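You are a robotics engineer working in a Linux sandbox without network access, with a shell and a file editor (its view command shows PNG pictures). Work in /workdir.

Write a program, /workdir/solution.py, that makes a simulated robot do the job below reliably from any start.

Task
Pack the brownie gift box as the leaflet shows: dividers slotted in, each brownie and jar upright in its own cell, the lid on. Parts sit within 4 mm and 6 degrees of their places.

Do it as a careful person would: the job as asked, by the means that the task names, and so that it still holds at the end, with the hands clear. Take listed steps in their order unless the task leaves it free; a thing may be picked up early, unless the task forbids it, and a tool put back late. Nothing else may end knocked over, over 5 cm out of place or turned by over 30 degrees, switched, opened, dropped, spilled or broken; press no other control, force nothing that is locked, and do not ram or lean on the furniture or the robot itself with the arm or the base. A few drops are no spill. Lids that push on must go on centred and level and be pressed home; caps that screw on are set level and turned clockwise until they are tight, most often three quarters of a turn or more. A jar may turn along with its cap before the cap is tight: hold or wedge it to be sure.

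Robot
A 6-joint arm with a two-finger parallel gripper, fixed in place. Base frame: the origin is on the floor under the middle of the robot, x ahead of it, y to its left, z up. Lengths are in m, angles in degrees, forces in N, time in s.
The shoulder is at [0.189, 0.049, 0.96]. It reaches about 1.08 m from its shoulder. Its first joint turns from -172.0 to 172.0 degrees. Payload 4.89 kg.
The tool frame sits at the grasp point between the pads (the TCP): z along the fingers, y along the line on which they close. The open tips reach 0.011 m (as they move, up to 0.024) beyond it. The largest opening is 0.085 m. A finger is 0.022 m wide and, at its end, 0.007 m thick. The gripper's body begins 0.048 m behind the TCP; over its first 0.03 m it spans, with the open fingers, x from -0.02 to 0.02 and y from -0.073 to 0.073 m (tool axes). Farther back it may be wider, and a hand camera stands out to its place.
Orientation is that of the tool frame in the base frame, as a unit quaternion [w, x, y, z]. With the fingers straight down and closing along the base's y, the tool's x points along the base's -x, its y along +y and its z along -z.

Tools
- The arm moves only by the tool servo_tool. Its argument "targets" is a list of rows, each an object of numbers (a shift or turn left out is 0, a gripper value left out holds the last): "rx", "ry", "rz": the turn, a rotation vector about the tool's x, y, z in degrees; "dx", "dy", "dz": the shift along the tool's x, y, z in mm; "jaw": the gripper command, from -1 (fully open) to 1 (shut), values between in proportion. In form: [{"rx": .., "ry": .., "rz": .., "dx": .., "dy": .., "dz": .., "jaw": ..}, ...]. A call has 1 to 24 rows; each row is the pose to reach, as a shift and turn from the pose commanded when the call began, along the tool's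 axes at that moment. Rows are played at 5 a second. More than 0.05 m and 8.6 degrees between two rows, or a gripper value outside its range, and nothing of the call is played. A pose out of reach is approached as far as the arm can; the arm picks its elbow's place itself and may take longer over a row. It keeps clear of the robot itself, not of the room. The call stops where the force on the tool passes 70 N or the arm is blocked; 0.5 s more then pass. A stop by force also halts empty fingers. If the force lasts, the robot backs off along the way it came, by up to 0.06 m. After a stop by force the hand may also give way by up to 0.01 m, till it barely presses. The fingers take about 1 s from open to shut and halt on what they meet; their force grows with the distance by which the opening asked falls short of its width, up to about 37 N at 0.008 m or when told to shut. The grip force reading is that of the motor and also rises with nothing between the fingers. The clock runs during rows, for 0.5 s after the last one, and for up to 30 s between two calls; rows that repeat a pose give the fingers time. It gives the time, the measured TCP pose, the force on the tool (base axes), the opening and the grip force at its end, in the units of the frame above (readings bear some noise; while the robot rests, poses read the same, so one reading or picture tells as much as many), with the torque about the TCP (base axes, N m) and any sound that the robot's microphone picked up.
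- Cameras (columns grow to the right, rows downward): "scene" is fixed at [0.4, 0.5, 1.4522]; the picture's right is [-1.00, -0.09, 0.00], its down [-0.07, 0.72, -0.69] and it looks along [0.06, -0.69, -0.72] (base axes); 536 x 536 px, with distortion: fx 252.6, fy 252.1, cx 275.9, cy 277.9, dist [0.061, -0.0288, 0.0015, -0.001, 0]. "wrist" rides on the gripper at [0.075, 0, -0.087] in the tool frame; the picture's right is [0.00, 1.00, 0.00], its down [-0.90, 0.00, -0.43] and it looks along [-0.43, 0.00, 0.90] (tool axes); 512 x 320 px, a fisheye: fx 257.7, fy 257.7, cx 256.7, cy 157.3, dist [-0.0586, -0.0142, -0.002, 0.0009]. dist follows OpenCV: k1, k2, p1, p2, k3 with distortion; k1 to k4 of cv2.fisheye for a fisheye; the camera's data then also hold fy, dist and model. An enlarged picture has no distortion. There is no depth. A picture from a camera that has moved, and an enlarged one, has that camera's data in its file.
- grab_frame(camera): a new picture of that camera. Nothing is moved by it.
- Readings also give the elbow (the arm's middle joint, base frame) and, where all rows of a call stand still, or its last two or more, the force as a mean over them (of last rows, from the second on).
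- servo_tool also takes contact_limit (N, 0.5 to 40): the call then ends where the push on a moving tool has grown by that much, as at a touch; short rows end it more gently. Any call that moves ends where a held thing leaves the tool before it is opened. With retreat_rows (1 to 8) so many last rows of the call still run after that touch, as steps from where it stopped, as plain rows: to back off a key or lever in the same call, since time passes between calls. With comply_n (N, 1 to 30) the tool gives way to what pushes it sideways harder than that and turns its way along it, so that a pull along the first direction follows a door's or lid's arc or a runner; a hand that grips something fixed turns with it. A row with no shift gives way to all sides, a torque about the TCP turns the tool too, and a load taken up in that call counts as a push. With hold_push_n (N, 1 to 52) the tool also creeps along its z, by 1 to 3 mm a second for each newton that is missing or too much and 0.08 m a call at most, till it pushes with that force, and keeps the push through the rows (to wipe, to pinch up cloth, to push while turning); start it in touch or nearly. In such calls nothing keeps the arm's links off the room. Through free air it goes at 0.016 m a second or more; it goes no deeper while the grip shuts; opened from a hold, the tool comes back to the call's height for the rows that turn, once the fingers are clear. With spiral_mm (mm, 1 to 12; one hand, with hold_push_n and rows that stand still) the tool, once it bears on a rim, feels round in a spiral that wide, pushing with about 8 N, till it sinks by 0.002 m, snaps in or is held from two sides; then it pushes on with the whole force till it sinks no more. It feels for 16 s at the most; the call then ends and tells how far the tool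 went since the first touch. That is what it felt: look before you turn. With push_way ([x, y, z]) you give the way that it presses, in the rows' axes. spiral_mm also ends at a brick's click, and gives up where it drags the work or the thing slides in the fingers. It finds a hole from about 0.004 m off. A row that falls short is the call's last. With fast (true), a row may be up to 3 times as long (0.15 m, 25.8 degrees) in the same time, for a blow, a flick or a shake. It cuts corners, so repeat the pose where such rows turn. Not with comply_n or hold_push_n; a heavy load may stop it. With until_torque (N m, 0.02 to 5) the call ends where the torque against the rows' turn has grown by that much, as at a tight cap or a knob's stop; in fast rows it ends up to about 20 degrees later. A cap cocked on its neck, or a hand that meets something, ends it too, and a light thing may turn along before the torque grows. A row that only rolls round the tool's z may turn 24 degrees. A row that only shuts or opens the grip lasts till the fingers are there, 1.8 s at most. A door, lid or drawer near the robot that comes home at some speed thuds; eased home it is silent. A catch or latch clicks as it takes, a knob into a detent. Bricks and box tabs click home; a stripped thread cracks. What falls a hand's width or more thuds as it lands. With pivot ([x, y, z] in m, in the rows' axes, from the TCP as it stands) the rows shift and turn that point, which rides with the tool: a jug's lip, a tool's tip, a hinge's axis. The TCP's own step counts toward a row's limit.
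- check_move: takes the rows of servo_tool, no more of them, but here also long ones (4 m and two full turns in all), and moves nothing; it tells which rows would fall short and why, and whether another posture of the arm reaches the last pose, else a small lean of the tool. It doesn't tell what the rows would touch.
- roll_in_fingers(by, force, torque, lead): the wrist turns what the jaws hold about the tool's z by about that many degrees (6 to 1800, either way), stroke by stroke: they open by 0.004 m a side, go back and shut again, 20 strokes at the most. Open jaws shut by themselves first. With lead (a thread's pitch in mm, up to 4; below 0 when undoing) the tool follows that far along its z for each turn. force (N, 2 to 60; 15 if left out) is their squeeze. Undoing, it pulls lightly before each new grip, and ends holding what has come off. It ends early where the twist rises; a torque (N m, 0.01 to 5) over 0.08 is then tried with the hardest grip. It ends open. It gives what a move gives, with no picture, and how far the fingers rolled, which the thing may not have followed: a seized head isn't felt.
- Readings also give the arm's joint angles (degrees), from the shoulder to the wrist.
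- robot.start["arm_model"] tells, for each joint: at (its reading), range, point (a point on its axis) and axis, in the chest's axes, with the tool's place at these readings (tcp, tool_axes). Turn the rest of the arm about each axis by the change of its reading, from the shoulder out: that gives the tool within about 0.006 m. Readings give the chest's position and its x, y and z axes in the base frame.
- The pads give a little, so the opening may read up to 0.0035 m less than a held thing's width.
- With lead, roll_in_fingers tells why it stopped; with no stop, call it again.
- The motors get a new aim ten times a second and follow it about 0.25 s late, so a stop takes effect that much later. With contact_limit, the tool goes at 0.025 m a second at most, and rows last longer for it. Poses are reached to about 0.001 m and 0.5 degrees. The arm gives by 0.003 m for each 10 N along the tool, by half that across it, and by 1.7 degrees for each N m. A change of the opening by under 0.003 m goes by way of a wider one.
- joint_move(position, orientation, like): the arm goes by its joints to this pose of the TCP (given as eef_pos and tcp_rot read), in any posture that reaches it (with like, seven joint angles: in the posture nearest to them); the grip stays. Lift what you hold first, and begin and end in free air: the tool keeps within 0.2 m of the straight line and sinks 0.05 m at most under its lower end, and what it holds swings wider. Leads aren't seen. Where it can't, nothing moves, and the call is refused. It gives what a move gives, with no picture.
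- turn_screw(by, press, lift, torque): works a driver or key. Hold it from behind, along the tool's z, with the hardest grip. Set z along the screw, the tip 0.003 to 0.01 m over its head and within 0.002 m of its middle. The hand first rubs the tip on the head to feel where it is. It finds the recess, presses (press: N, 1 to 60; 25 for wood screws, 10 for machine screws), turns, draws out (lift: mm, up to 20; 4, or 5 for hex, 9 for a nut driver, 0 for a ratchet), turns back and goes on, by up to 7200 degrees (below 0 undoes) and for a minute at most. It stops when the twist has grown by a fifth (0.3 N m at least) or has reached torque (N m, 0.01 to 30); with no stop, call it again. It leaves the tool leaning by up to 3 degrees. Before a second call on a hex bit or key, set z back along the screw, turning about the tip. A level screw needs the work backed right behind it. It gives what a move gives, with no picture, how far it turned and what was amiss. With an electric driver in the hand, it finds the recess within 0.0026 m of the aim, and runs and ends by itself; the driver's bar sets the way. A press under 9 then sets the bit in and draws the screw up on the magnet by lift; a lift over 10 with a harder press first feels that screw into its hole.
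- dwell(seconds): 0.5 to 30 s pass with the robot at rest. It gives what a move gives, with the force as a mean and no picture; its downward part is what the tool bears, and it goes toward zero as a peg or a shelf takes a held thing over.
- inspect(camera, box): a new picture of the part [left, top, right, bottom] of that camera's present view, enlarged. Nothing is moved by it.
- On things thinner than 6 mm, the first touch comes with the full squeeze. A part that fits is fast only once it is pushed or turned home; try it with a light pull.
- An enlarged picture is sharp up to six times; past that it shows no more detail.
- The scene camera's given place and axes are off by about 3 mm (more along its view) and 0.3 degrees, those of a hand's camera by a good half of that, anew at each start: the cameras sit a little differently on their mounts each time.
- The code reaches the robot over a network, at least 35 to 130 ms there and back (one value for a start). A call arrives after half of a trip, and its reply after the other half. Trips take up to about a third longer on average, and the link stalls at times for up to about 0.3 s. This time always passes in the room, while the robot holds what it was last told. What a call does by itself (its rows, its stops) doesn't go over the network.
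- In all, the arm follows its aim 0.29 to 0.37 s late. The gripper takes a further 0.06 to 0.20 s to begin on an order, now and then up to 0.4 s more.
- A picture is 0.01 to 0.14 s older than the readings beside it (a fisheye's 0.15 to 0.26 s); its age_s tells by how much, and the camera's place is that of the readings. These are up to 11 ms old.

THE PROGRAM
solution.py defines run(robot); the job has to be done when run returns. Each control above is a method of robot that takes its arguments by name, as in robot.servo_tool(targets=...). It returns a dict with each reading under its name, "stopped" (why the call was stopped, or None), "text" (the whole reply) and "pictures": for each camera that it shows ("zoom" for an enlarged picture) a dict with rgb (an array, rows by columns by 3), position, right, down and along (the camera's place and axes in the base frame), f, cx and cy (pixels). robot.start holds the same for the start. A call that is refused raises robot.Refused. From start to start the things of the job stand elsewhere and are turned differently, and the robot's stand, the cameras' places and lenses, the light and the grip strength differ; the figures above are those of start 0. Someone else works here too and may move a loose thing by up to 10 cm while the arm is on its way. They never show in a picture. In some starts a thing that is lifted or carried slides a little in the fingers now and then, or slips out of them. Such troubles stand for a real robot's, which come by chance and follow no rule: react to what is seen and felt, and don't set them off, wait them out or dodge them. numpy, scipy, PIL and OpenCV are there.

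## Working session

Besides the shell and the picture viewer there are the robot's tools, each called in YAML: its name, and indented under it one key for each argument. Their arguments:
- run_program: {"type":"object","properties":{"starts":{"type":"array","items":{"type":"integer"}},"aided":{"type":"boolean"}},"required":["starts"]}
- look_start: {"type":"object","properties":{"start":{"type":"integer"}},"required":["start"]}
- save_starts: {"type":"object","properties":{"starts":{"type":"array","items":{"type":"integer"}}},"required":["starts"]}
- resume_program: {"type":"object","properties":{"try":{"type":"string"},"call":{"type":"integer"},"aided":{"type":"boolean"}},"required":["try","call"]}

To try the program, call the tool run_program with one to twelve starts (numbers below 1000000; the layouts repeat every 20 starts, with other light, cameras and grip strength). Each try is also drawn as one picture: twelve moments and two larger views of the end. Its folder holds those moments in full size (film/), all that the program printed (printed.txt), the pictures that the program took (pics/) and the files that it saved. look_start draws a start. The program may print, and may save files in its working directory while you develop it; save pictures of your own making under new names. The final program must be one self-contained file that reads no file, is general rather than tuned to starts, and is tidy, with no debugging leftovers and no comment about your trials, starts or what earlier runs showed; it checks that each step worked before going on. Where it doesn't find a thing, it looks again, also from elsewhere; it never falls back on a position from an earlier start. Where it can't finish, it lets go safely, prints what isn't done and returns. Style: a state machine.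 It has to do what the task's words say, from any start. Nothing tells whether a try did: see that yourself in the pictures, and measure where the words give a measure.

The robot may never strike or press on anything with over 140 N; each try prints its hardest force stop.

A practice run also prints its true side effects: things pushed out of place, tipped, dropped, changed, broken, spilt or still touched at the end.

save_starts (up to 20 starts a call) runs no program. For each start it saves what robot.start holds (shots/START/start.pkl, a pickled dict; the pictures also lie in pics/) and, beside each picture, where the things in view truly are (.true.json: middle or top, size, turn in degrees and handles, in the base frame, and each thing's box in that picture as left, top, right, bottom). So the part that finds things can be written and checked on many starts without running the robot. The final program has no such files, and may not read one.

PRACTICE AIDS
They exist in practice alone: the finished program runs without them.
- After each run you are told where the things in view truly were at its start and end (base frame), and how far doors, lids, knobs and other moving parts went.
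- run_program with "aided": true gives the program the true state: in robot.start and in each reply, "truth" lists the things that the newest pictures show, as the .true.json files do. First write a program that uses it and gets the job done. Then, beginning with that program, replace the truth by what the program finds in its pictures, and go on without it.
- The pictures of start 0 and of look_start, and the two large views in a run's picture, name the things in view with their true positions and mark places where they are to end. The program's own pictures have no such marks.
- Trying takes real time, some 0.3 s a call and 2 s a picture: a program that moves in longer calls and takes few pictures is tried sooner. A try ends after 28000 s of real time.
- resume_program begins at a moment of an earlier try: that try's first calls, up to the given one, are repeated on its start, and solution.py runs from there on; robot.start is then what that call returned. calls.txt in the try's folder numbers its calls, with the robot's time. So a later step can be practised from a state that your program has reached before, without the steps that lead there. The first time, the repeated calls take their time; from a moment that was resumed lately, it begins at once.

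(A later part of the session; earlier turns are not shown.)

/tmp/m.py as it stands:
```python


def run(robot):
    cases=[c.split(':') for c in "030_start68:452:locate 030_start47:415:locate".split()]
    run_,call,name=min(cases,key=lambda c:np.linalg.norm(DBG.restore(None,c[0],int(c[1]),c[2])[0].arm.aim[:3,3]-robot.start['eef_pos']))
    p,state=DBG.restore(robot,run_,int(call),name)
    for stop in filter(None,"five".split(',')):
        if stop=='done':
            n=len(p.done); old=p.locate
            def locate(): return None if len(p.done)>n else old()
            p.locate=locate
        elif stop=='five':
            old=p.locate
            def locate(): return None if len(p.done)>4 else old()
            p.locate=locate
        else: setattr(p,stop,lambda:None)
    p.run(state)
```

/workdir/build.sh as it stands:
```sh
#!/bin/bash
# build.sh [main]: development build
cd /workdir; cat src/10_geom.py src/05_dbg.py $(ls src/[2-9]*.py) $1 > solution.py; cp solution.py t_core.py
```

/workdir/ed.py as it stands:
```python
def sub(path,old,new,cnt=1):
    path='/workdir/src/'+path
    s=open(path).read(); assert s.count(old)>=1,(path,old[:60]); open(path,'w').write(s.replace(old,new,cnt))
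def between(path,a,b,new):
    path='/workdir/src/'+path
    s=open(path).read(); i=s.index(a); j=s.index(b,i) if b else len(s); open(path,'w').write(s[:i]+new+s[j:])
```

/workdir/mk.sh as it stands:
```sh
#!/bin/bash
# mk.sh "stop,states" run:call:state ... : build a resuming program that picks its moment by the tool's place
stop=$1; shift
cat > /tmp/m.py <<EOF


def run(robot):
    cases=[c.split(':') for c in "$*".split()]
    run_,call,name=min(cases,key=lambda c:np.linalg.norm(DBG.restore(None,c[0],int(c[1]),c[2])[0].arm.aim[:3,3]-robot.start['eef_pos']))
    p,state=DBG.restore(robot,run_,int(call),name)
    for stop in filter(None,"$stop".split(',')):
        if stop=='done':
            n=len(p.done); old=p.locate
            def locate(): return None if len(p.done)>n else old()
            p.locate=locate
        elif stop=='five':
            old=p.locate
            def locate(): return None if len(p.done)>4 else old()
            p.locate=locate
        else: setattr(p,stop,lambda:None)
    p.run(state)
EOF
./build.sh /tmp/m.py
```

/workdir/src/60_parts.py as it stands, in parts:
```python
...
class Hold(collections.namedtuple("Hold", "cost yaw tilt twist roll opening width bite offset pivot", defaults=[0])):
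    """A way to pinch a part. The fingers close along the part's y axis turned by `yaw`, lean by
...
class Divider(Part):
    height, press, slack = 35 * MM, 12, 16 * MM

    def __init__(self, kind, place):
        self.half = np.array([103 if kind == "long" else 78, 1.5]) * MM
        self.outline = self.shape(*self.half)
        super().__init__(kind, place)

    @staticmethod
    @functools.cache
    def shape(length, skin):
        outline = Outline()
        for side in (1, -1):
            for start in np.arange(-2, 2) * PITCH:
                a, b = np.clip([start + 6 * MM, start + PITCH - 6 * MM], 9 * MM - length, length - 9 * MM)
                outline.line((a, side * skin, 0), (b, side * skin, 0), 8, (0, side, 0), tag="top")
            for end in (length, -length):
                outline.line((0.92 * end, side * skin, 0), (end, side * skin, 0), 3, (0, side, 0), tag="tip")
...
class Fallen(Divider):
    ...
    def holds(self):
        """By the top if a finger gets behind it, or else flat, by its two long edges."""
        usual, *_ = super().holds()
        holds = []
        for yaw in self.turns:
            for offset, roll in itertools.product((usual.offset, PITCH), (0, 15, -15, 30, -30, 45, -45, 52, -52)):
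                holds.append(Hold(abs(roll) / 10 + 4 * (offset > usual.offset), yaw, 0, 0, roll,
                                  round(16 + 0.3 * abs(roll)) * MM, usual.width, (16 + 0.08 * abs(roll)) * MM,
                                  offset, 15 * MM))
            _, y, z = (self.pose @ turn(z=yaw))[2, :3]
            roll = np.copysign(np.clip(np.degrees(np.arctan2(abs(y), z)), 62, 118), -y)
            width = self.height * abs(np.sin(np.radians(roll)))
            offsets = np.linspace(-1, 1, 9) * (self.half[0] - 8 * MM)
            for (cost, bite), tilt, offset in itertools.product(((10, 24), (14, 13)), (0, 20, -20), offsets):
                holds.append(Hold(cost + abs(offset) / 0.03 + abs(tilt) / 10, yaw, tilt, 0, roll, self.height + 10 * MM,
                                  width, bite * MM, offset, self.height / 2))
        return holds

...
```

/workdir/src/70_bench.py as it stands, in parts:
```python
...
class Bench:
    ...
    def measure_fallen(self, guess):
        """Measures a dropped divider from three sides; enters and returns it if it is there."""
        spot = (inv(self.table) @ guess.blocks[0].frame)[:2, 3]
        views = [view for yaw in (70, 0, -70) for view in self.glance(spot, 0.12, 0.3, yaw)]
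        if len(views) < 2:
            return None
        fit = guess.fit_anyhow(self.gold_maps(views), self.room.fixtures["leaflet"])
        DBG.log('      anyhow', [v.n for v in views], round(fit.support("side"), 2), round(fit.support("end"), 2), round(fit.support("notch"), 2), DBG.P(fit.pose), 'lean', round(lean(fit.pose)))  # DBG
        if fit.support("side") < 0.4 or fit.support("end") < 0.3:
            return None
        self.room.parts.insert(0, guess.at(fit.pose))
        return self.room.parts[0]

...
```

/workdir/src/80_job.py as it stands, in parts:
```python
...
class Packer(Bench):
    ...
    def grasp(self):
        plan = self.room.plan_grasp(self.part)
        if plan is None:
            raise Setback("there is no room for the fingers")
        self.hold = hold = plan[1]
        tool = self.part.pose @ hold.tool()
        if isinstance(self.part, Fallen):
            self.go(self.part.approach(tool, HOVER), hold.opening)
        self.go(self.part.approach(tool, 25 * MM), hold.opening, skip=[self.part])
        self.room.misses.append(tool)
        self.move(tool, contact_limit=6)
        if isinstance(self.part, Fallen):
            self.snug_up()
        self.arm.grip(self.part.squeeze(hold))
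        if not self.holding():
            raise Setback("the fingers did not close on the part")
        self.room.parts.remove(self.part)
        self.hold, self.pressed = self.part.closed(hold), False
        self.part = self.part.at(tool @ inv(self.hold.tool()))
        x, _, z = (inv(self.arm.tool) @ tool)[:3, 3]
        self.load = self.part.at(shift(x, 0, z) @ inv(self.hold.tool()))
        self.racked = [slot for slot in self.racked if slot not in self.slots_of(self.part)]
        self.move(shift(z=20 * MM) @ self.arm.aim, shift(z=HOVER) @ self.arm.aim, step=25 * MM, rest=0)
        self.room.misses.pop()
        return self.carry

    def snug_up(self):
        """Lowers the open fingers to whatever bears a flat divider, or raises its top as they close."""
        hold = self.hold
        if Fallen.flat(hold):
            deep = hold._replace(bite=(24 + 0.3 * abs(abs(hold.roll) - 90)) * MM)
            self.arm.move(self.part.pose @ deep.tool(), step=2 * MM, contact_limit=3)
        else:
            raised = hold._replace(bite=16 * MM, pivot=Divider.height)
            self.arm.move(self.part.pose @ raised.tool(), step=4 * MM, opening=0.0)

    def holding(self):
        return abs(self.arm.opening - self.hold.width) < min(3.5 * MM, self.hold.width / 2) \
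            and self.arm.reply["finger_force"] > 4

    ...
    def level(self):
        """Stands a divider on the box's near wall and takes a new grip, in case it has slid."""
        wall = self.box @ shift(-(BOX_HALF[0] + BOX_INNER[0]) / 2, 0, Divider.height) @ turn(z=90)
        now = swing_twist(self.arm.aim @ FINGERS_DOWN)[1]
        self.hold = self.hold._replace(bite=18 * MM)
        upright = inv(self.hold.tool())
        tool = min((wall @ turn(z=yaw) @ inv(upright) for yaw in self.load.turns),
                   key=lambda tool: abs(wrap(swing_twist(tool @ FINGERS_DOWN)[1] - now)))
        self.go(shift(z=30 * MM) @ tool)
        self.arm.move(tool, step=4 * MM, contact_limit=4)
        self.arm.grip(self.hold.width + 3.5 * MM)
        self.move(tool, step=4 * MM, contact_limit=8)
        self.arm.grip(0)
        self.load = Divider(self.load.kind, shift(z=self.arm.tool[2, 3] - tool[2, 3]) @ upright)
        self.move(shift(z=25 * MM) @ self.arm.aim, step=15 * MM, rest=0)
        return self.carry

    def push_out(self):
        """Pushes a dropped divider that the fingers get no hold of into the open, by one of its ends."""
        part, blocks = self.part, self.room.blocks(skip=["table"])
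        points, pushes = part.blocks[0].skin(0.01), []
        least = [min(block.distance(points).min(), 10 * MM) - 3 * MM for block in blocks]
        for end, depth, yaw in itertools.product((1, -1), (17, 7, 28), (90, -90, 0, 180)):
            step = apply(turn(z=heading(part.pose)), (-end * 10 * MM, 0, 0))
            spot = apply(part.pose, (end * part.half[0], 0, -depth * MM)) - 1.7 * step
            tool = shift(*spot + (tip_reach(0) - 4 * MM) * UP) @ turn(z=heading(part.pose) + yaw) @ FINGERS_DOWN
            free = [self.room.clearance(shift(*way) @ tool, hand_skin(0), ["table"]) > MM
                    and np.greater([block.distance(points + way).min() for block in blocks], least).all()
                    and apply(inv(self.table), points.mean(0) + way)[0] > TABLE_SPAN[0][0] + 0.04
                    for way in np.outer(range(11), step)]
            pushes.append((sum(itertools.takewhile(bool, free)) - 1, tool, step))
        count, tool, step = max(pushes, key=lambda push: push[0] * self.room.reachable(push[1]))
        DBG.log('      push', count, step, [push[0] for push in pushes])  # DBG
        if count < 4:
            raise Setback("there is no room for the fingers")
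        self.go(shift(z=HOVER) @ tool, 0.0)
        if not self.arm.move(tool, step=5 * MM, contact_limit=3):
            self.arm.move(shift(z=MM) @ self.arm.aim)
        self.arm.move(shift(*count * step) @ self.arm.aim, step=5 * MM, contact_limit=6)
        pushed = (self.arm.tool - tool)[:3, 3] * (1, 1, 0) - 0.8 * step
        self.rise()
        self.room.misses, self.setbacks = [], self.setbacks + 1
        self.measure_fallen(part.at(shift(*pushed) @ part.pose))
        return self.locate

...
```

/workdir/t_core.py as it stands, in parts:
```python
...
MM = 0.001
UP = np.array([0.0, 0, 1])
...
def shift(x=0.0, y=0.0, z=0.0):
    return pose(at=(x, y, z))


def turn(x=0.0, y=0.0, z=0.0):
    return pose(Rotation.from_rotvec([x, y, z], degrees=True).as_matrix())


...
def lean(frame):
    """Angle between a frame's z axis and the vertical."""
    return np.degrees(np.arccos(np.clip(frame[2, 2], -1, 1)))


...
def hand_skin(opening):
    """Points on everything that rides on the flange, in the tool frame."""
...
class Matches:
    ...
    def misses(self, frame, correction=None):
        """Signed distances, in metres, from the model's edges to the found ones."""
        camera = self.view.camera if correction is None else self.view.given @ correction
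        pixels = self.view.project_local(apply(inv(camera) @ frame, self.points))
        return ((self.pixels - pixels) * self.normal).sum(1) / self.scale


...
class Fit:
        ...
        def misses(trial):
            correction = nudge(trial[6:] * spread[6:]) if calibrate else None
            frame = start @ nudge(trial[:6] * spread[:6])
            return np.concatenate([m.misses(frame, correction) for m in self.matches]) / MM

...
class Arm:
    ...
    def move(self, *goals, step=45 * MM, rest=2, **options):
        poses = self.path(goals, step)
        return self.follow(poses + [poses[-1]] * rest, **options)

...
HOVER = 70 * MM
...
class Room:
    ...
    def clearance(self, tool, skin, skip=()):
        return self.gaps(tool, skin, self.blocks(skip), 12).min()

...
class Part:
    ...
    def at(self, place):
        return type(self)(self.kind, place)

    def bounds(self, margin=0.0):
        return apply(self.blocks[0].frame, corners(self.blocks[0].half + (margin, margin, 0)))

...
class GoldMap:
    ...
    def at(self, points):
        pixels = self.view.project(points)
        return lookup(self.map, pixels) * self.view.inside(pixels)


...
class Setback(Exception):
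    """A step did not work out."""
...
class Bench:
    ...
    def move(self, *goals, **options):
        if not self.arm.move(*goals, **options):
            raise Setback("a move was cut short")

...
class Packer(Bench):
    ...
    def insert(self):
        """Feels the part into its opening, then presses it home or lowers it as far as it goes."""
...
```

```bash
cd /workdir && cp -r src src_039 && python - <<'EOF'
from ed import *
sub('80_job.py','''        self.move(shift(z=20 * MM) @ self.arm.aim, shift(z=HOVER) @ self.arm.aim, step=25 * MM, rest=0)
        self.room.misses.pop()
''','''        self.lift(20 * MM, HOVER)
        self.room.misses.pop()
''')
sub('80_job.py','''    def snug_up(self):''','''    def lift(self, *heights):
        self.move(*(shift(z=height) @ self.arm.aim for height in heights), step=25 * MM, rest=0)
        if not self.holding():
            raise Setback("the part did not come along")

    def snug_up(self):''')
sub('80_job.py','''        self.move(shift(z=25 * MM) @ self.arm.aim, step=15 * MM, rest=0)
        return self.carry
''','''        self.lift(25 * MM)
        return self.carry
''')
sub('80_job.py','''self.room.clearance(shift(*way) @ tool, hand_skin(0), ["table"]) > MM''','''self.room.clearance(shift(*way + 6 * MM * UP) @ tool, hand_skin(0), ["table"]) > MM''')
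between('60_parts.py','''            _, y, z = (self.pose @ turn(z=yaw))[2, :3]
''','''    @staticmethod
    def flat(hold):''','''        return holds + self.flat_holds() * int(lean(self.pose) > 45)

    def flat_holds(self):
        """The hand comes straight down, or leans a little with the divider if that lies on a slope."""
        holds, offsets = [], np.linspace(-1, 1, 9) * (self.half[0] - 8 * MM)
        for yaw in self.turns:
            _, y, z = (self.pose @ turn(z=yaw))[2, :3]
            slope = np.clip(np.degrees(np.arctan2(abs(y), z)) - 90, -28, 28)
            skews = [(0, slope - np.copysign(7, slope))] * int(abs(slope) > 10) + [(1, slope)]
            for (extra, skew), (cost, bite), tilt, offset in itertools.product(
                    skews, ((10, 24), (14, 16)), (0, 20, -20), offsets):
                holds.append(Hold(cost + extra + abs(offset) / 0.03 + abs(tilt) / 10, yaw, tilt, 0,
                                  np.copysign(90 + skew, -y), self.height + 10 * MM,
                                  self.height * np.cos(np.radians(skew)), (bite + 0.3 * abs(skew)) * MM,
                                  offset, self.height / 2))
        return holds

''')
EOF
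sed -n '/class Fallen/,/def approach/p' src/60_parts.py; cat main_drop.py; cat src/05_dbg.py | head -80
```

```text
class Fallen(Divider):
    """A divider that has been dropped and rests in any attitude."""

    middle = -Divider.height / 2 * UP

    @staticmethod
    @functools.cache
    def shape(length, skin):
        outline, down = Outline(), -Divider.height * UP
        x, y, _ = np.eye(3)
        notches, span = ((-1, 0, 1), (0.1, 0.45)) if length > BOX_HALF[0] else ((-0.5, 0.5), (0.55, 0.9))
        for face, side in itertools.product((y, -y), (1, -1)):
            end, edge = face * skin + side * length * x, face * skin + (side < 0) * down
            outline.silhouette(end, end + down, 10, (face, side * x), 0, "end")
            outline.silhouette(edge - length * x, edge + length * x, 24, (face, side * UP), 0, "side")
            for notch in notches:
                wall = face * skin + (notch * PITCH + side * SLOT_WIDTH / 2) * x
                outline.line(wall + span[0] * down, wall + span[1] * down, 3, -side * x, tag="notch", face=face)
        return outline

    def holds(self):
        """By the top if a finger gets behind it, or else flat, by its two long edges."""
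        usual, *_ = super().holds()
        holds = []
        for yaw in self.turns:
            for offset, roll in itertools.product((usual.offset, PITCH), (0, 15, -15, 30, -30, 45, -45, 52, -52)):
                holds.append(Hold(abs(roll) / 10 + 4 * (offset > usual.offset), yaw, 0, 0, roll,
                                  round(16 + 0.3 * abs(roll)) * MM, usual.width, (16 + 0.08 * abs(roll)) * MM,
                                  offset, 15 * MM))
        return holds + self.flat_holds() * int(lean(self.pose) > 45)

    def flat_holds(self):
        """The hand comes straight down, or leans a little with the divider if that lies on a slope."""
        holds, offsets = [], np.linspace(-1, 1, 9) * (self.half[0] - 8 * MM)
        for yaw in self.turns:
            _, y, z = (self.pose @ turn(z=yaw))[2, :3]
            slope = np.clip(np.degrees(np.arctan2(abs(y), z)) - 90, -28, 28)
            skews = [(0, slope - np.copysign(7, slope))] * int(abs(slope) > 10) + [(1, slope)]
            for (extra, skew), (cost, bite), tilt, offset in itertools.product(
                    skews, ((10, 24), (14, 16)), (0, 20, -20), offsets):
                holds.append(Hold(cost + extra + abs(offset) / 0.03 + abs(tilt) / 10, yaw, tilt, 0,
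                                  np.copysign(90 + skew, -y), self.height + 10 * MM,
                                  self.height * np.cos(np.radians(skew)), (bite + 0.3 * abs(skew)) * MM,
                                  offset, self.height / 2))
        return holds

    @staticmethod
    def flat(hold):
        return abs(hold.roll) > 60

    def approach(self, tool, distance):


class Stager(Packer):
    """Practice only: lets each part of the chosen kinds go once, somewhere on its way."""
    staged = ()
    def carry(self):
        n = len(self.done)
        if n not in self.staged and type(self.load) is Divider:
            self.staged += (n,)
            rng = np.random.default_rng(int(abs(self.box[0, 3]) * 1e7) + n)
            share = 0 if rng.random() < 0.1 else rng.uniform(0.1, 1)
            now = swing_twist(self.arm.aim @ FINGERS_DOWN)[1]
            goal = min((self.over_seat(y, 25 * MM) for y in (0, 180)), key=lambda t: travel(t, self.arm.aim))
            line = self.arm.line(self.arm.aim, goal)
            if share:
                self.arm.follow(line[:max(2, int(share * len(line)))])
            else:
                self.arm.move(shift(z=-rng.uniform(0, .035)) @ self.arm.aim)
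            self.arm.grip(rng.uniform(5, 9) * MM)
            DBG.log('STAGED', n, round(share, 2))
            raise Setback("staged drop")
        return super().carry()
    def locate(self):
        if len(self.done) >= 5:
            return self.finish
        return super().locate()


def run(robot):
    DBG.save('start', robot.start); robot = DBG.Count(robot)
    packer = Stager(robot)
    packer.run(packer.find_box)
class DBG:
    import pickle as _p
    n=0; ncall=0; tag=''; quiet=False
    @staticmethod
    def call(arm,batch,options):
        r=arm.reply; e=inv(batch[-1])@arm.tool
        sol=arm.kinematics.solve(arm.tool)
        dj=np.abs(sol[0]-r['joint angles']).max() if sol else -1
        DBG.log(f"    t{r['time']} n{len(batch)} {np.round(arm.tool[:3,3]*1000,1)} err{np.round((arm.tool[:3,3]-batch[-1][:3,3])*1000,1)} F{r.get('mean force',r['contact_force'])} T{r['ft_torque']} w{r['grip_width']*1000:.1f} g{r['finger_force']}",options or '',f'DJ{dj:.1f} {r["joint angles"]} {np.round(sol[0],1) if sol else 0}' if dj>2 or dj<0 else '',r['stopped'] or '',{k:v for k,v in r.items() if k not in DBG.known} or '')
    known=('mean force','stopped','text','time','eef_pos','tcp_rot','contact_force','ft_torque','grip_width','finger_force','joint angles','elbow',"joints allow a turn about the tool's z of",'chest position','chest axes','truth','pictures')
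    @staticmethod
    def view(arm,view,picture):
        DBG.n+=1
        d={k:v for k,v in picture.items() if k!='rgb'}
        with open('views.pkl','ab') as f: DBG._p.dump(dict(n=DBG.n,pic=d,correction=arm.correction,opening=arm.opening,tag=DBG.tag,time=arm.reply['time'],key=int(view.rgb.astype(int).sum()),truth=arm.reply.get('truth')),f)
        view.n=DBG.n
        DBG.log(f"    view {DBG.n} {DBG.tag}")
    class Count:
        def __init__(s,r): s.r=r; s.start=r.start; s.Refused=r.Refused
        def __getattr__(s,n):
            f=getattr(s.r,n)
            def g(**k):
                out=f(**k)
                if n!='check_move' or DBG.count_checks: DBG.ncall+=1
                return out
            return g
    count_checks=True
    @staticmethod
    def snap(p,name):
        import copy
        d={k:v for k,v in p.__dict__.items() if k not in('robot','arm','room','views','fallback') and not callable(v)}
        strip=lambda q:(type(q).__name__,q.kind,q.pose) if isinstance(q,Part) else [strip(x) for x in q] if isinstance(q,list) else q
        def flat(q):
            if isinstance(q,Part): return ('PART',type(q).__name__,q.kind,q.pose)
            if isinstance(q,Block): return ('BLOCK',q.frame,q.half)
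            if isinstance(q,Hold): return ('HOLD',*q)
            if isinstance(q,list): return [flat(x) for x in q]
            if isinstance(q,dict): return {k:flat(x) for k,x in q.items()}
            return q
        a=p.arm
        with open('states.pkl','ab') as f: DBG._p.dump(flat(dict(call=DBG.ncall,state=name,p=d,room=dict(parts=p.room.parts,fixtures=p.room.fixtures,hub=p.room.hub),arm=dict(correction=a.correction,offsets=a.offsets,aim=a.aim,jaw=a.jaw,landings=a.landings))),f)
    @staticmethod
    def restore(robot,run,call,state=None):
        import glob,re,types
        def back(q):
            if isinstance(q,tuple) and q and isinstance(q[0],str):
                if q[0]=='PART': return globals()[q[1]](q[2],q[3])
                if q[0]=='BLOCK': return Block(q[1],q[2])
                if q[0]=='HOLD': return Hold(*q[1:])
            if isinstance(q,list): return [back(x) for x in q]
            if isinstance(q,dict): return {k:back(x) for k,x in q.items()}
            return q
        with open(f'/workdir/runs/{run}/states.pkl','rb') as f:
            while True:
                s=DBG._p.load(f)
                if s['call']==call and state in(None,s['state']): break
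        s=back(s); n=int(re.search(r'start(\d+)',run).group(1))
        st=DBG._p.load(open(f'/workdir/runs/{run}/start.pkl','rb'))
        p=Packer(types.SimpleNamespace(start=st,Refused=KeyError)); DBG.ncall=call
        if robot: p.robot=p.arm.robot=DBG.Count(robot); p.arm.reply=robot.start
        p.__dict__.update(s['p']); p.room.__dict__.update(s['room']); p.arm.__dict__.update(s['arm']); p.fallback=p.recover
        p.room.parts=[p.part if p.part is not None and type(q) is type(p.part) and np.allclose(q.pose,p.part.pose) else q for q in p.room.parts]
        DBG.save('start',st); DBG.save('box',(p.box,p.arm.correction))
        return p,getattr(p,s['state'])
    @staticmethod
    def save(name,obj):
        with open(name+'.pkl','wb') as f: DBG._p.dump(obj,f)
    @staticmethod
    def log(*a):
        with open('log.txt','a') as f: print(*a,file=f)
    @staticmethod
    def P(T): return f'{np.round(T[:3,3]*1000,1)} {np.round(rotvec(T),1)}'
    @staticmethod
    def seat(*a): DBG.log('SEAT',*a)
    @staticmethod
    def say(*a,**k): DBG.log(*a); print(*a,**k)
np.set_printoptions(suppress=True)
```

```bash
cd /workdir && python - <<'EOF'
from ed import *
sub('70_bench.py','''        self.room.parts.insert(0, guess.at(fit.pose))
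''','''        sunk = max(self.table[2, 3] - guess.at(fit.pose).bounds()[:, 2].min(), 0)
        self.room.parts.insert(0, guess.at(shift(z=sunk) @ fit.pose))
''')
EOF
for r in 039_start41 039_start84; do echo == $r; grep -E '^[a-z_]+ .*#|SETBACK|STAGED' runs/$r/log.txt | awk '{printf "%s | ", $0} END{print ""}' | cut -c1-5000; done
```

```text
== 039_start41
find_box long #0 | measure_box long #4 | survey long #17 | locate long #58 | grasp long #62 | carry long #68 | STAGED 0 0.27 | SETBACK 108.8 carry long staged drop None [-47. 265. 115.] | recover long #70 | search long #72 | locate long #130 | grasp long #146 | carry long #157 | lay_on_wall long #157 | put_back long #160 | locate long #166 | grasp long #181 | carry long #191 | level long #191 | carry long #198 | align long #200 | insert long #201 | release long #205 | check long #207 | locate long #211 | grasp long #215 | carry long #221 | STAGED 1 0.38 | SETBACK 301.5 carry long staged drop None [-29. 196. 114.] | recover long #223 | search long #225 | locate long #282 | grasp long #296 | carry long #306 | lay_on_wall long #306 | put_back long #309 | locate long #315 | grasp long #329 | carry long #339 | level long #339 | carry long #347 | align long #349 | insert long #350 | release long #354 | check long #356 | locate short #360 | grasp short #364 | carry short #370 | STAGED 2 0.64 | SETBACK 495.5 carry short staged drop None [-13.  81. 114.] | recover short #372 | search short #374 | locate short #431 | grasp short #445 | carry short #454 | level short #454 | carry short #461 | align short #463 | insert short #464 | release short #468 | check short #470 | locate short #474 | grasp short #478 | carry short #484 | STAGED 3 0.4 | SETBACK 649.8 carry short staged drop None [-25. 122. 115.] | recover short #486 | search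 short #488 | locate short #546 | grasp short #560 | carry short #569 | lay_on_wall short #569 | put_back short #571 | locate short #577 | SETBACK 778.2 locate short the part is not where it was None [ -7. -85. 203.] | recover short #591 | search short #592 | locate short #648 | grasp short #662 | SETBACK 884.9 grasp short the fingers did not close on the part None [ 40. 132.  52.] | recover short #670 | search short #672 | locate short #676 | grasp short #690 | carry short #699 | lay_on_wall short #699 | put_back short #701 | locate short #707 | SETBACK 945.8 locate short the part is not where it was None [ -6. -85. 203.] | recover short #721 | search short #722 | locate short #779 | grasp short #793 | carry short #802 | lay_on_wall short #802 | put_back short #804 | locate short #810 | SETBACK 1069.8 locate short the part is not where it was None [ -7. -86. 203.] | recover short #824 | search short #825 | locate short #874 | grasp short #888 | carry short #897 | lay_on_wall short #897 | put_back short #899 | locate short #905 | SETBACK 1184.0 locate short the part is not where it was None [ -6. -86. 202.] | recover short #919 | search short #920 | locate short #976 | grasp short #990 | carry short #999 | lay_on_wall short #999 | put_back short #1001 | locate short #1007 | SETBACK 1320.8 locate short the part is not where it was None [ -7. -84. 203.] | recover short #1021 | search short #1022 | locate short #1070 | grasp short #1084 | carry short #1093 | lay_on_wall short #1093 | put_back short #1095 | locate short #1101 | SETBACK 1439.3 locate short the part is not where it was None [ -6. -85. 203.] | recover short #1115 | search short #1116 | locate short #1173 | grasp short #1187 | carry short #1196 | lay_on_wall short #1196 | put_back short #1198 | locate short #1204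 | SETBACK 1567.7 locate short the part is not where it was None [ -6. -86. 203.] | recover short #1218 | search short #1219 | locate short #1268 | grasp short #1282 | carry short #1291 | lay_on_wall short #1291 | put_back short #1293 | locate short #1299 | SETBACK 1684.1 locate short the part is not where it was None [ -6. -85. 203.] | recover short #1313 | search short #1314 | locate short #1370 | grasp short #1384 | carry short #1393 | lay_on_wall short #1393 | put_back short #1395 | locate short #1401 | SETBACK 1821.3 locate short the part is not where it was None [ -6. -86. 203.] | recover short #1415 | search short #1416 | locate short #1464 | grasp short #1478 | carry short #1487 | lay_on_wall short #1487 | put_back short #1489 | locate short #1495 | SETBACK 1946.8 locate short the part is not where it was None [ -7. -86. 203.] | give_up short #1509 | 
== 039_start84
find_box long #0 | measure_box long #4 | survey long #17 | locate long #41 | grasp long #45 | carry long #51 | STAGED 0 0.53 | SETBACK 87.3 carry long staged drop None [-20. 189. 111.] | recover long #53 | search long #55 | locate long #95 | grasp long #110 | carry long #121 | level long #121 | carry long #128 | align long #130 | SETBACK 196.2 align long the part is not seen in the fingers None [-37. -23. 111.] | recover long #131 | lift_out long #131 | level long #132 | carry long #139 | align long #141 | insert long #142 | release long #146 | check long #148 | locate long #152 | grasp long #157 | carry long #163 | STAGED 1 0.44 | SETBACK 244.7 carry long staged drop None [ -5. 203. 116.] | recover long #165 | search long #167 | locate long #207 | grasp long #220 | SETBACK 328.2 grasp long the fingers did not close on the part None [-34. 162.  34.] | recover long #228 | search long #230 | locate long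 #234 | grasp long #247 | carry long #257 | lay_on_wall long #257 | put_back long #259 | locate long #265 | grasp long #278 | carry long #287 | level long #287 | carry long #294 | align long #296 | insert long #297 | release long #301 | check long #303 | locate short #307 | grasp short #311 | carry short #317 | STAGED 2 0.71 | SETBACK 453.3 carry short staged drop None [ -4.  81. 114.] | recover short #319 | search short #321 | locate short #361 | grasp short #375 | carry short #384 | level short #384 | carry short #391 | align short #393 | insert short #394 | release short #398 | check short #400 | locate short #404 | grasp short #410 | carry short #416 | STAGED 3 0.36 | SETBACK 590.6 carry short staged drop None [-19. 162. 117.] | recover short #418 | search short #420 | locate short #460 | grasp short #474 | SETBACK 676.6 grasp short the fingers did not close on the part None [-73. 156.  27.] | recover short #483 | search short #485 | locate short #489 | grasp short #504 | SETBACK 710.7 grasp short the fingers did not close on the part None [-92. 160.  27.] | recover short #513 | search short #515 | locate short #519 | grasp short #535 | SETBACK 747.4 grasp short the fingers did not close on the part None [-55. 156.  27.] | recover short #545 | search short #547 | locate short #551 | push_out short #554 | SETBACK 754.1 push_out short there is no room for the fingers None [-43. 131. 203.] | recover short #578 | search short #579 | locate short #619 | push_out short #621 | SETBACK 810.8 push_out short there is no room for the fingers None [-26. 169. 204.] | recover short #645 | search short #646 | locate short #686 | push_out short #688 | SETBACK 869.8 push_out short there is no room for the fingers None [-26. 168. 204.] | recover short #712 | search short #713 | locate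 short #753 | push_out short #755 | SETBACK 928.1 push_out short there is no room for the fingers None [-26. 166. 204.] | recover short #779 | search short #780 | locate short #820 | push_out short #822 | SETBACK 984.4 push_out short there is no room for the fingers None [-26. 171. 204.] | recover short #846 | search short #847 | locate short #887 | push_out short #890 | SETBACK 1041.0 push_out short there is no room for the fingers None [-26. 171. 203.] | recover short #914 | search short #915 | locate short #955 | push_out short #957 | SETBACK 1100.5 push_out short there is no room for the fingers None [-25. 170. 205.] | recover short #981 | search short #982 | locate short #1022 | push_out short #1024 | SETBACK 1159.7 push_out short there is no room for the fingers None [-26. 167. 205.] | give_up short #1048 | 
```

```bash
cd /workdir && ./mk.sh done 039_start41:546:locate 039_start84:460:locate && python -c "import ast;ast.parse(open('solution.py').read())"
```

```text
(no output)
```

resume_program:
  try: "039_start41"
  call: 546
  aided: true

```text
start 41: the program ran to its end; ended at 751 s after 23 calls; force stops 0; side effects: none; picture: runs/040_start41/film.png
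truly, at the start (base frame, m): long gold divider middle [0.682, 0.172, 0.762], turned -5.0 degrees; long gold divider middle [0.679, 0.136, 0.762], turned -5.0 degrees; short gold divider middle [0.676, 0.101, 0.762], turned -5.0 degrees; short gold divider middle [0.673, 0.065, 0.762], turned -5.0 degrees; short gold divider middle [0.669, 0.029, 0.762], turned -5.0 degrees; toffee sauce jar middle [0.694, -0.498, 0.763], turned 4.0 degrees; toffee sauce jar middle [0.572, -0.303, 0.76], turned 134.0 degrees; toffee brownie middle [0.731, -0.337, 0.761], turned 180.0 degrees; toffee brownie middle [0.536, -0.473, 0.755], turned 115.0 degrees; toffee brownie middle [0.55, -0.033, 0.755], turned 139.0 degrees; toffee brownie middle [0.772, -0.569, 0.755], turned -94.0 degrees; pistachio brownie middle [0.659, -0.294, 0.76], turned -104.0 degrees; pistachio brownie middle [0.854, -0.378, 0.761], turned -39.0 degrees; raspberry brownie middle [0.716, -0.425, 0.761], turned 84.0 degrees; raspberry brownie middle [0.952, -0.54, 0.755], turned 85.0 degrees; blondie middle [0.847, -0.048, 0.755], turned -143.0 degrees
truly, at the end (base frame, m): long gold divider middle [0.686, -0.142, 0.765], turned 90.0 degrees; long gold divider middle [0.736, -0.141, 0.765], turned -90.0 degrees; short gold divider middle [0.711, -0.141, 0.765], turned 0.0 degrees; short gold divider middle [0.678, -0.024, 0.764], turned -3.0 degrees; short gold divider middle [0.711, -0.191, 0.765], turned 0.0 degrees; toffee sauce jar middle [0.694, -0.498, 0.763], turned 4.0 degrees; toffee sauce jar middle [0.572, -0.303, 0.76], turned 134.0 degrees; toffee brownie middle [0.731, -0.337, 0.761], turned 180.0 degrees; toffee brownie middle [0.536, -0.473, 0.755], turned 115.0 degrees; toffee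 brownie middle [0.55, -0.033, 0.755], turned 139.0 degrees; toffee brownie middle [0.772, -0.569, 0.755], turned -94.0 degrees; pistachio brownie middle [0.659, -0.294, 0.76], turned -104.0 degrees; pistachio brownie middle [0.854, -0.378, 0.761], turned -39.0 degrees; raspberry brownie middle [0.716, -0.425, 0.761], turned 84.0 degrees; raspberry brownie middle [0.952, -0.54, 0.755], turned 85.0 degrees; blondie middle [0.847, -0.048, 0.755], turned -143.0 degrees
```

resume_program:
  try: "039_start84"
  call: 460
  aided: true

```text
start 84: the program ran to its end; ended at 1055 s after 318 calls; force stops 0; side effects: none; picture: runs/041_start84/film.png
truly, at the start (base frame, m): long gold divider middle [0.666, 0.308, 0.762], turned -19.0 degrees; long gold divider middle [0.654, 0.274, 0.762], turned -19.0 degrees; short gold divider middle [0.642, 0.24, 0.762], turned -19.0 degrees; short gold divider middle [0.631, 0.206, 0.762], turned -19.0 degrees; short gold divider middle [0.619, 0.172, 0.762], turned -19.0 degrees; toffee sauce jar middle [0.761, -0.434, 0.761], turned 105.0 degrees; toffee sauce jar middle [0.506, -0.164, 0.757], turned -80.0 degrees; toffee brownie middle [0.481, -0.295, 0.755], turned -51.0 degrees; toffee brownie middle [0.666, -0.252, 0.761], turned 180.0 degrees; toffee brownie middle [0.603, -0.322, 0.761], turned -108.0 degrees; toffee brownie middle [0.505, -0.418, 0.755], turned 46.0 degrees; pistachio brownie middle [0.811, -0.354, 0.761], turned -7.0 degrees; pistachio brownie middle [0.917, -0.43, 0.755], turned 79.0 degrees; raspberry brownie middle [0.718, -0.332, 0.761], turned 28.0 degrees; raspberry brownie middle [0.632, -0.457, 0.755], turned -117.0 degrees; blondie middle [0.821, 0.046,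 0.755], turned -23.0 degrees
truly, at the end (base frame, m): long gold divider middle [0.636, -0.041, 0.765], turned -90.0 degrees; long gold divider middle [0.686, -0.041, 0.765], turned -90.0 degrees; short gold divider middle [0.661, -0.041, 0.765], turned -180.0 degrees; short gold divider middle [0.661, -0.091, 0.765], turned -180.0 degrees; short gold divider middle [0.623, 0.169, 0.762], turned -18.0 degrees; toffee sauce jar middle [0.761, -0.434, 0.761], turned 105.0 degrees; toffee sauce jar middle [0.506, -0.164, 0.757], turned -80.0 degrees; toffee brownie middle [0.481, -0.295, 0.755], turned -51.0 degrees; toffee brownie middle [0.666, -0.252, 0.761], turned 180.0 degrees; toffee brownie middle [0.603, -0.322, 0.761], turned -108.0 degrees; toffee brownie middle [0.505, -0.418, 0.755], turned 46.0 degrees; pistachio brownie middle [0.811, -0.354, 0.761], turned -7.0 degrees; pistachio brownie middle [0.917, -0.43, 0.755], turned 79.0 degrees; raspberry brownie middle [0.718, -0.332, 0.761], turned 28.0 degrees; raspberry brownie middle [0.632, -0.457, 0.755], turned -117.0 degrees; blondie middle [0.821, 0.046, 0.755], turned -23.0 degrees
```

```bash
cd /workdir && cat runs/040_start41/printed.txt; cut -c1-220 runs/040_start41/log.txt | tail -50; echo; grep -E '^[a-z_]+ .*#|SETBACK|STAGED' runs/041_start84/log.txt | awk '{printf "%s | ", $0} END{print ""}' | cut -c1-3000
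```

```text
locate short #546
      plan short 0 None
      plan short 4.1 (0.0, 0.0, 0.0, 0.0, 0.0, 0.016, 0.003, 0.018, 0.0, 0.0)
      route 20 1
    t726.1 n16 [668.3  25.2 854.5] err[ 0.5 -0.2 -1.6] F[0.14, 0.29, -0.21] T[0.02, 0.0, 0.01] w30.5 g0.0    
    view 1 locate
      remeasure short 0.96 0.87 [3.4 2.3 0. ] [ 0.   0.  -0.2] z 0.0048 lean 0.0
grasp short #550
      plan short 4.1 (0.0, 0.0, 0.0, 0.0, 0.0, 0.016, 0.003, 0.018, 0.0, 0.0)
      route 20 1
    t728.0 n3 [671.6  28.1 811.2] err[0.2 0.6 0. ] F[0.89, -0.09, -0.33] T[0.01, 0.0, -0.01] w15.7 g0.0    
    t730.0 n3 [671.8  27.8 787. ] err[0.4 0.3 0.8] F[0.16, -0.05, 0.26] T[0.0, -0.02, -0.02] w15.7 g0.0 {'contact_limit': 6}   
    t731.7 n3 [671.8  27.8 787.1] err[0.3 0.2 0.7] F[0.12, -0.04, -0.13] T[0.0, 0.0, -0.02] w2.8 g17.3    
    t733.4 n5 [670.7  27.2 856.9] err[-0.8 -0.4  0.5] F[-0.6, -0.5, -0.4] T[-0.02, 0.0, -0.03] w2.8 g17.0    
carry short #556
      route 20 1
    t736.0 n9 [ 736.7 -179.3  852.9] err[ 0.3 -0.2 -0.2] F[0.05, -0.35, 0.15] T[-0.01, 0.01, -0.03] w2.8 g16.7    
align short #558
    view 2 align
      held 0.92 1.0 [-1.2 -0.2  0. ] [ 0.  -0.   0.4]
      track 0.99 [-0.4 -0.1 -0. ] [0. 0. 0.]
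insert short #559
    t738.0 n6 [ 711.6 -192.2  850. ] err[-0.4 -0.3  0.1] F[-0.07, -0.16, -0.17] T[0.0, 0.02, 0.03] w2.8 g17.1    
    t740.3 n8 [ 712.2 -192.2  830.9] err[ 0.2 -0.3 -1. ] F[-0.02, 0.28, 0.12] T[-0.01, 0.0, 0.0] w2.8 g17.2 {'contact_limit': 5}   
    t742.8 n9 [ 711.4 -192.2  821.8] err[-0.6 -0.3 -0.1] F[0.26, 0.76, 0.77] T[0.03, 0.03, -0.07] w3.3 g16.8 {'contact_limit': 5}   
    t745.7 n12 [ 712.4 -192.   790.2] err[ 0.4 -0.1  5. ] F[0.8, 0.1, 1.3] T[-0.01, 0.03, -0.05] w3.3 g17.0 {'contact_limit': 12}  stopped in row 11: the force on the tool changed by as much as was asked; the commanded p
      insert True [ 0.4 -0.1  0.3] [0.1 0.1 0.1] 0.3 [0.8 0.1 1.3]
release short #563
    t747.5 n3 [ 712.4 -192.   790.1] err[ 0.   0.  -0.1] F[0.16, 0.15, 0.18] T[-0.01, 0.03, -0.02] w12.9 g0.0    
    t748.4 n1 [ 713.8 -190.3  829.2] err[ 1.4  1.7 -1. ] F[0.0, -0.7, 1.0] T[0.01, 0.0, -0.02] w12.9 g0.1    
check short #565
      route 20 1
    t750.7 n7 [ 724.5 -140.9  942.3] err[-0.4  0.9  1. ] F[-0.05, 0.17, 0.24] T[0.01, -0.02, -0.02] w85.2 g0.0    
    view 3 check
      track 1.0 [0.3 0.1 0. ] [-0. -0. -0.]
SEAT 751 shor 1.0 0.0 -0.1 0 
locate short #569

locate short #460 | grasp short #474 | SETBACK 675.7 grasp short a move was cut short stopped in row 3: the held thi [-57. 156.  45.] | recover short #483 | search short #485 | locate short #525 | grasp short #539 | SETBACK 763.4 grasp short a move was cut short stopped in row 3: the held thi [-39. 154.  45.] | recover short #548 | search short #550 | locate short #590 | grasp short #605 | SETBACK 851.9 grasp short a move was cut short stopped in row 3: the held thi [-22. 152.  38.] | recover short #614 | search short #616 | locate short #656 | push_out short #659 | locate short #702 | grasp short #717 | carry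 short #726 | lay_on_wall short #726 | put_back short #728 | locate short #734 | grasp short #748 | carry short #757 | level short #757 | carry short #764 | align short #767 | insert short #768 | release short #772 | check short #774 | locate short #778 | 
```

```bash
cd /workdir && ./mk.sh five 039_start41:546:locate 039_start84:460:locate
```

```text
(no output)
```

resume_program:
  try: "039_start41"
  call: 546
  aided: true

```text
start 41: the program ran to its end; ended at 1169 s after 593 calls; force stops 0; side effects: none; picture: runs/042_start41/film.png
truly, at the start (base frame, m): long gold divider middle [0.682, 0.172, 0.762], turned -5.0 degrees; long gold divider middle [0.679, 0.136, 0.762], turned -5.0 degrees; short gold divider middle [0.676, 0.101, 0.762], turned -5.0 degrees; short gold divider middle [0.673, 0.065, 0.762], turned -5.0 degrees; short gold divider middle [0.669, 0.029, 0.762], turned -5.0 degrees; toffee sauce jar middle [0.694, -0.498, 0.763], turned 4.0 degrees; toffee sauce jar middle [0.572, -0.303, 0.76], turned 134.0 degrees; toffee brownie middle [0.731, -0.337, 0.761], turned 180.0 degrees; toffee brownie middle [0.536, -0.473, 0.755], turned 115.0 degrees; toffee brownie middle [0.55, -0.033, 0.755], turned 139.0 degrees; toffee brownie middle [0.772, -0.569, 0.755], turned -94.0 degrees; pistachio brownie middle [0.659, -0.294, 0.76], turned -104.0 degrees; pistachio brownie middle [0.854, -0.378, 0.761], turned -39.0 degrees; raspberry brownie middle [0.716, -0.425, 0.761], turned 84.0 degrees; raspberry brownie middle [0.952, -0.54, 0.755], turned 85.0 degrees; blondie middle [0.847, -0.048, 0.755], turned -143.0 degrees
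truly, at the end (base frame, m): long gold divider middle [0.686, -0.141, 0.765], turned 90.0 degrees; long gold divider middle [0.736, -0.141, 0.765], turned -90.0 degrees; short gold divider middle [0.711, -0.141, 0.765], turned 0.0 degrees; short gold divider middle [0.731, -0.005, 0.746], turned 0.0 degrees; short gold divider middle [0.712, -0.191, 0.765], turned 0.0 degrees; toffee sauce jar middle [0.694, -0.498, 0.763], turned 4.0 degrees; toffee sauce jar middle [0.572, -0.303, 0.76], turned 134.0 degrees; toffee brownie middle [0.731, -0.337, 0.761], turned 180.0 degrees; toffee brownie middle [0.536, -0.473, 0.755], turned 115.0 degrees; toffee brownie middle [0.55, -0.033, 0.755], turned 139.0 degrees; toffee brownie middle [0.772, -0.569, 0.755], turned -94.0 degrees; pistachio brownie middle [0.659, -0.294, 0.76], turned -104.0 degrees; pistachio brownie middle [0.854, -0.378, 0.761], turned -39.0 degrees; raspberry brownie middle [0.716, -0.425, 0.761], turned 84.0 degrees; blondie middle [0.847, -0.048, 0.755], turned -143.0 degrees; blondie middle [0.814, -0.444, 0.761], turned 179.0 degrees
Not done: short divider, jar, jar, toffee brownie, toffee brownie, toffee brownie, toffee brownie, pistachio brownie, pistachio brownie, raspberry brownie, raspberry brownie, blondie, blondie, lid
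```

```bash
cd /workdir && d=$(ls -d runs/*_start41 | tail -1); grep -E '^[a-z_]+ .*#|SETBACK|STAGED| push ' $d/log.txt | awk '{printf "%s | ", $0} END{print ""}' | cut -c1-3000
```

```text
locate short #546 | grasp short #550 | carry short #556 | align short #558 | insert short #559 | release short #563 | check short #565 | locate short #569 | push_out short #569 |       push -1 [-0.00998992  0.00044881  0.        ] [-1, -1, -1, -1, -1, -1, -1, -1, -1, -1, -1, -1, -1, -1, -1, -1, -1, -1, -1, -1, -1, -1, -1, -1] | SETBACK 751.5 push_out short there is no room for the fingers None [ 14.   2. 203.] | recover short #593 | search short #594 | locate short #643 | push_out short #643 |       push -1 [-0.0099905   0.00043569  0.        ] [-1, -1, -1, -1, -1, -1, -1, -1, -1, -1, -1, -1, -1, -1, -1, -1, -1, -1, -1, -1, -1, -1, -1, -1] | SETBACK 808.2 push_out short there is no room for the fingers None [  22. -342.  166.] | recover short #667 | search short #668 | locate short #716 | push_out short #716 |       push 4 [ 0.00999074 -0.00043024  0.        ] [-1, -1, -1, -1, -1, -1, -1, -1, -1, -1, -1, -1, -1, -1, -1, -1, np.int64(3), np.int64(3), np.int64(4), -1, -1, -1, -1, -1] | locate short #758 | push_out short #758 |       push 5 [0.00999982 0.00005944 0.        ] [np.int64(4), np.int64(4), np.int64(4), -1, -1, -1, -1, -1, np.int64(4), np.int64(4), np.int64(4), -1, np.int64(5), np.int64(5), np.int64(5), -1, np.int64(0), np.int64(0), np.int64(0), -1, np.int64(2), np.int64(2), np.int64(5), -1] | locate short #801 | push_out short #801 |       push 7 [-0.00999979 -0.00006477  0.        ] [np.int64(7), np.int64(7), np.int64(7), -1, -1, -1, -1, -1, np.int64(7), np.int64(7), np.int64(7), -1, np.int64(2), np.int64(2), np.int64(2), -1, -1, -1, -1, -1, -1, -1, np.int64(2), -1] | locate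 short #843 | push_out short #843 |       push 7 [-0.00999989 -0.00004684  0.        ] [np.int64(7), np.int64(7), np.int64(7), -1, np.int64(1), np.int64(1), -1, -1, np.int64(7), np.int64(7), np.int64(7), -1, np.int64(2), np.int64(2), np.int64(2), -1, -1, -1, -1, -1, -1, -1, np.int64(2), -1] | locate short #885 | push_out short #885 |       push 7 [-0.00999998 -0.00002142  0.        ] [np.int64(7), np.int64(7), np.int64(7), -1, np.int64(1), np.int64(1), -1, -1, np.int64(7), np.int64(7), np.int64(7), -1, np.int64(2), np.int64(2), np.int64(2), -1, -1, -1, -1, -1, -1, -1, np.int64(2), -1] | locate short #927 | push_out short #927 |       push 7 [-0.00999996 -0.0000291   0.        ] [np.int64(7), np.int64(7), np.int64(7), -1, np.int64(1), np.int64(1), np.int64(1), -1, np.int64(7), np.int64(7), np.int64(7), -1, np.int64(2), np.int64(2), np.int64(2), -1, -1, -1, -1, -1, -1, -1, np.int64(2), -1] | locate short #969 | push_out short #969 |       push 7 [-0.00999997 -0.00002527  0.        ] [np.int64(7), np.int64(7), np.int64(7), -1, np.int64(1), np.int64(1), -1, -1, np.int64(7), np.int64(7), np.int64(7), -1, np.int64(2), np.int64(2), np.int64(2), -1, -1, -1, -1, -1, -1, -1, np.int64(2), -1] | locate short #1011 | push_out short #1011 |       push 7 [-0.00999997 -0.00002435  0.        ] [np.int64(7), np.int64(7), np.int64(7), -1, np.int64(1), np.int64(1), -1, -1, np.int64(7), 
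```

```bash
cd /workdir && ls runs/042_start41/film | head -20; grep -E 'anyhow|plan short|view ' runs/042_start41/log.txt | tail -30 | cut -c1-200; ls runs/042_start41/pics | tail -5
```

```text
00_722s.png
01_761s.png
02_802s.png
03_847s.png
04_892s.png
05_941s.png
06_941s.png
07_991s.png
08_1044s.png
09_1099s.png
10_1159s.png
11_1169s.png
      plan short 0 None
    view 40 push_out
    view 41 push_out
    view 42 push_out
      anyhow [40, 41, 42] 0.76 0.96 0.91 [731.  -23.1 749.8] [75.1 -0.1  0.3] lean 75
      plan short 0 None
    view 43 push_out
    view 44 push_out
    view 45 push_out
      anyhow [43, 44, 45] 0.76 0.96 0.92 [731.1 -23.1 750.1] [74.9 -0.1  0.3] lean 75
      plan short 0 None
    view 46 push_out
    view 47 push_out
    view 48 push_out
      anyhow [46, 47, 48] 0.73 0.96 0.92 [731.1 -23.1 750.3] [74.7 -0.   0.2] lean 75
      plan short 0 None
    view 49 push_out
    view 50 push_out
    view 51 push_out
      anyhow [49, 50, 51] 0.75 0.96 0.92 [731.1 -23.1 749.9] [74.9 -0.1  0.3] lean 75
      plan short 0 None
    view 52 push_out
    view 53 push_out
    view 54 push_out
      anyhow [52, 53, 54] 0.77 0.96 1.0 [731.1 -23.  750.3] [74.6 -0.1  0.2] lean 75
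      plan short 0 None
    view 55 push_out
    view 56 push_out
    view 57 push_out
      anyhow [55, 56, 57] 0.81 0.94 0.92 [731.1 -23.  749.8] [75.7 -0.1  0.3] lean 76
972_zoom.png
976_zoom.json
976_zoom.png
980_zoom.json
980_zoom.png
```

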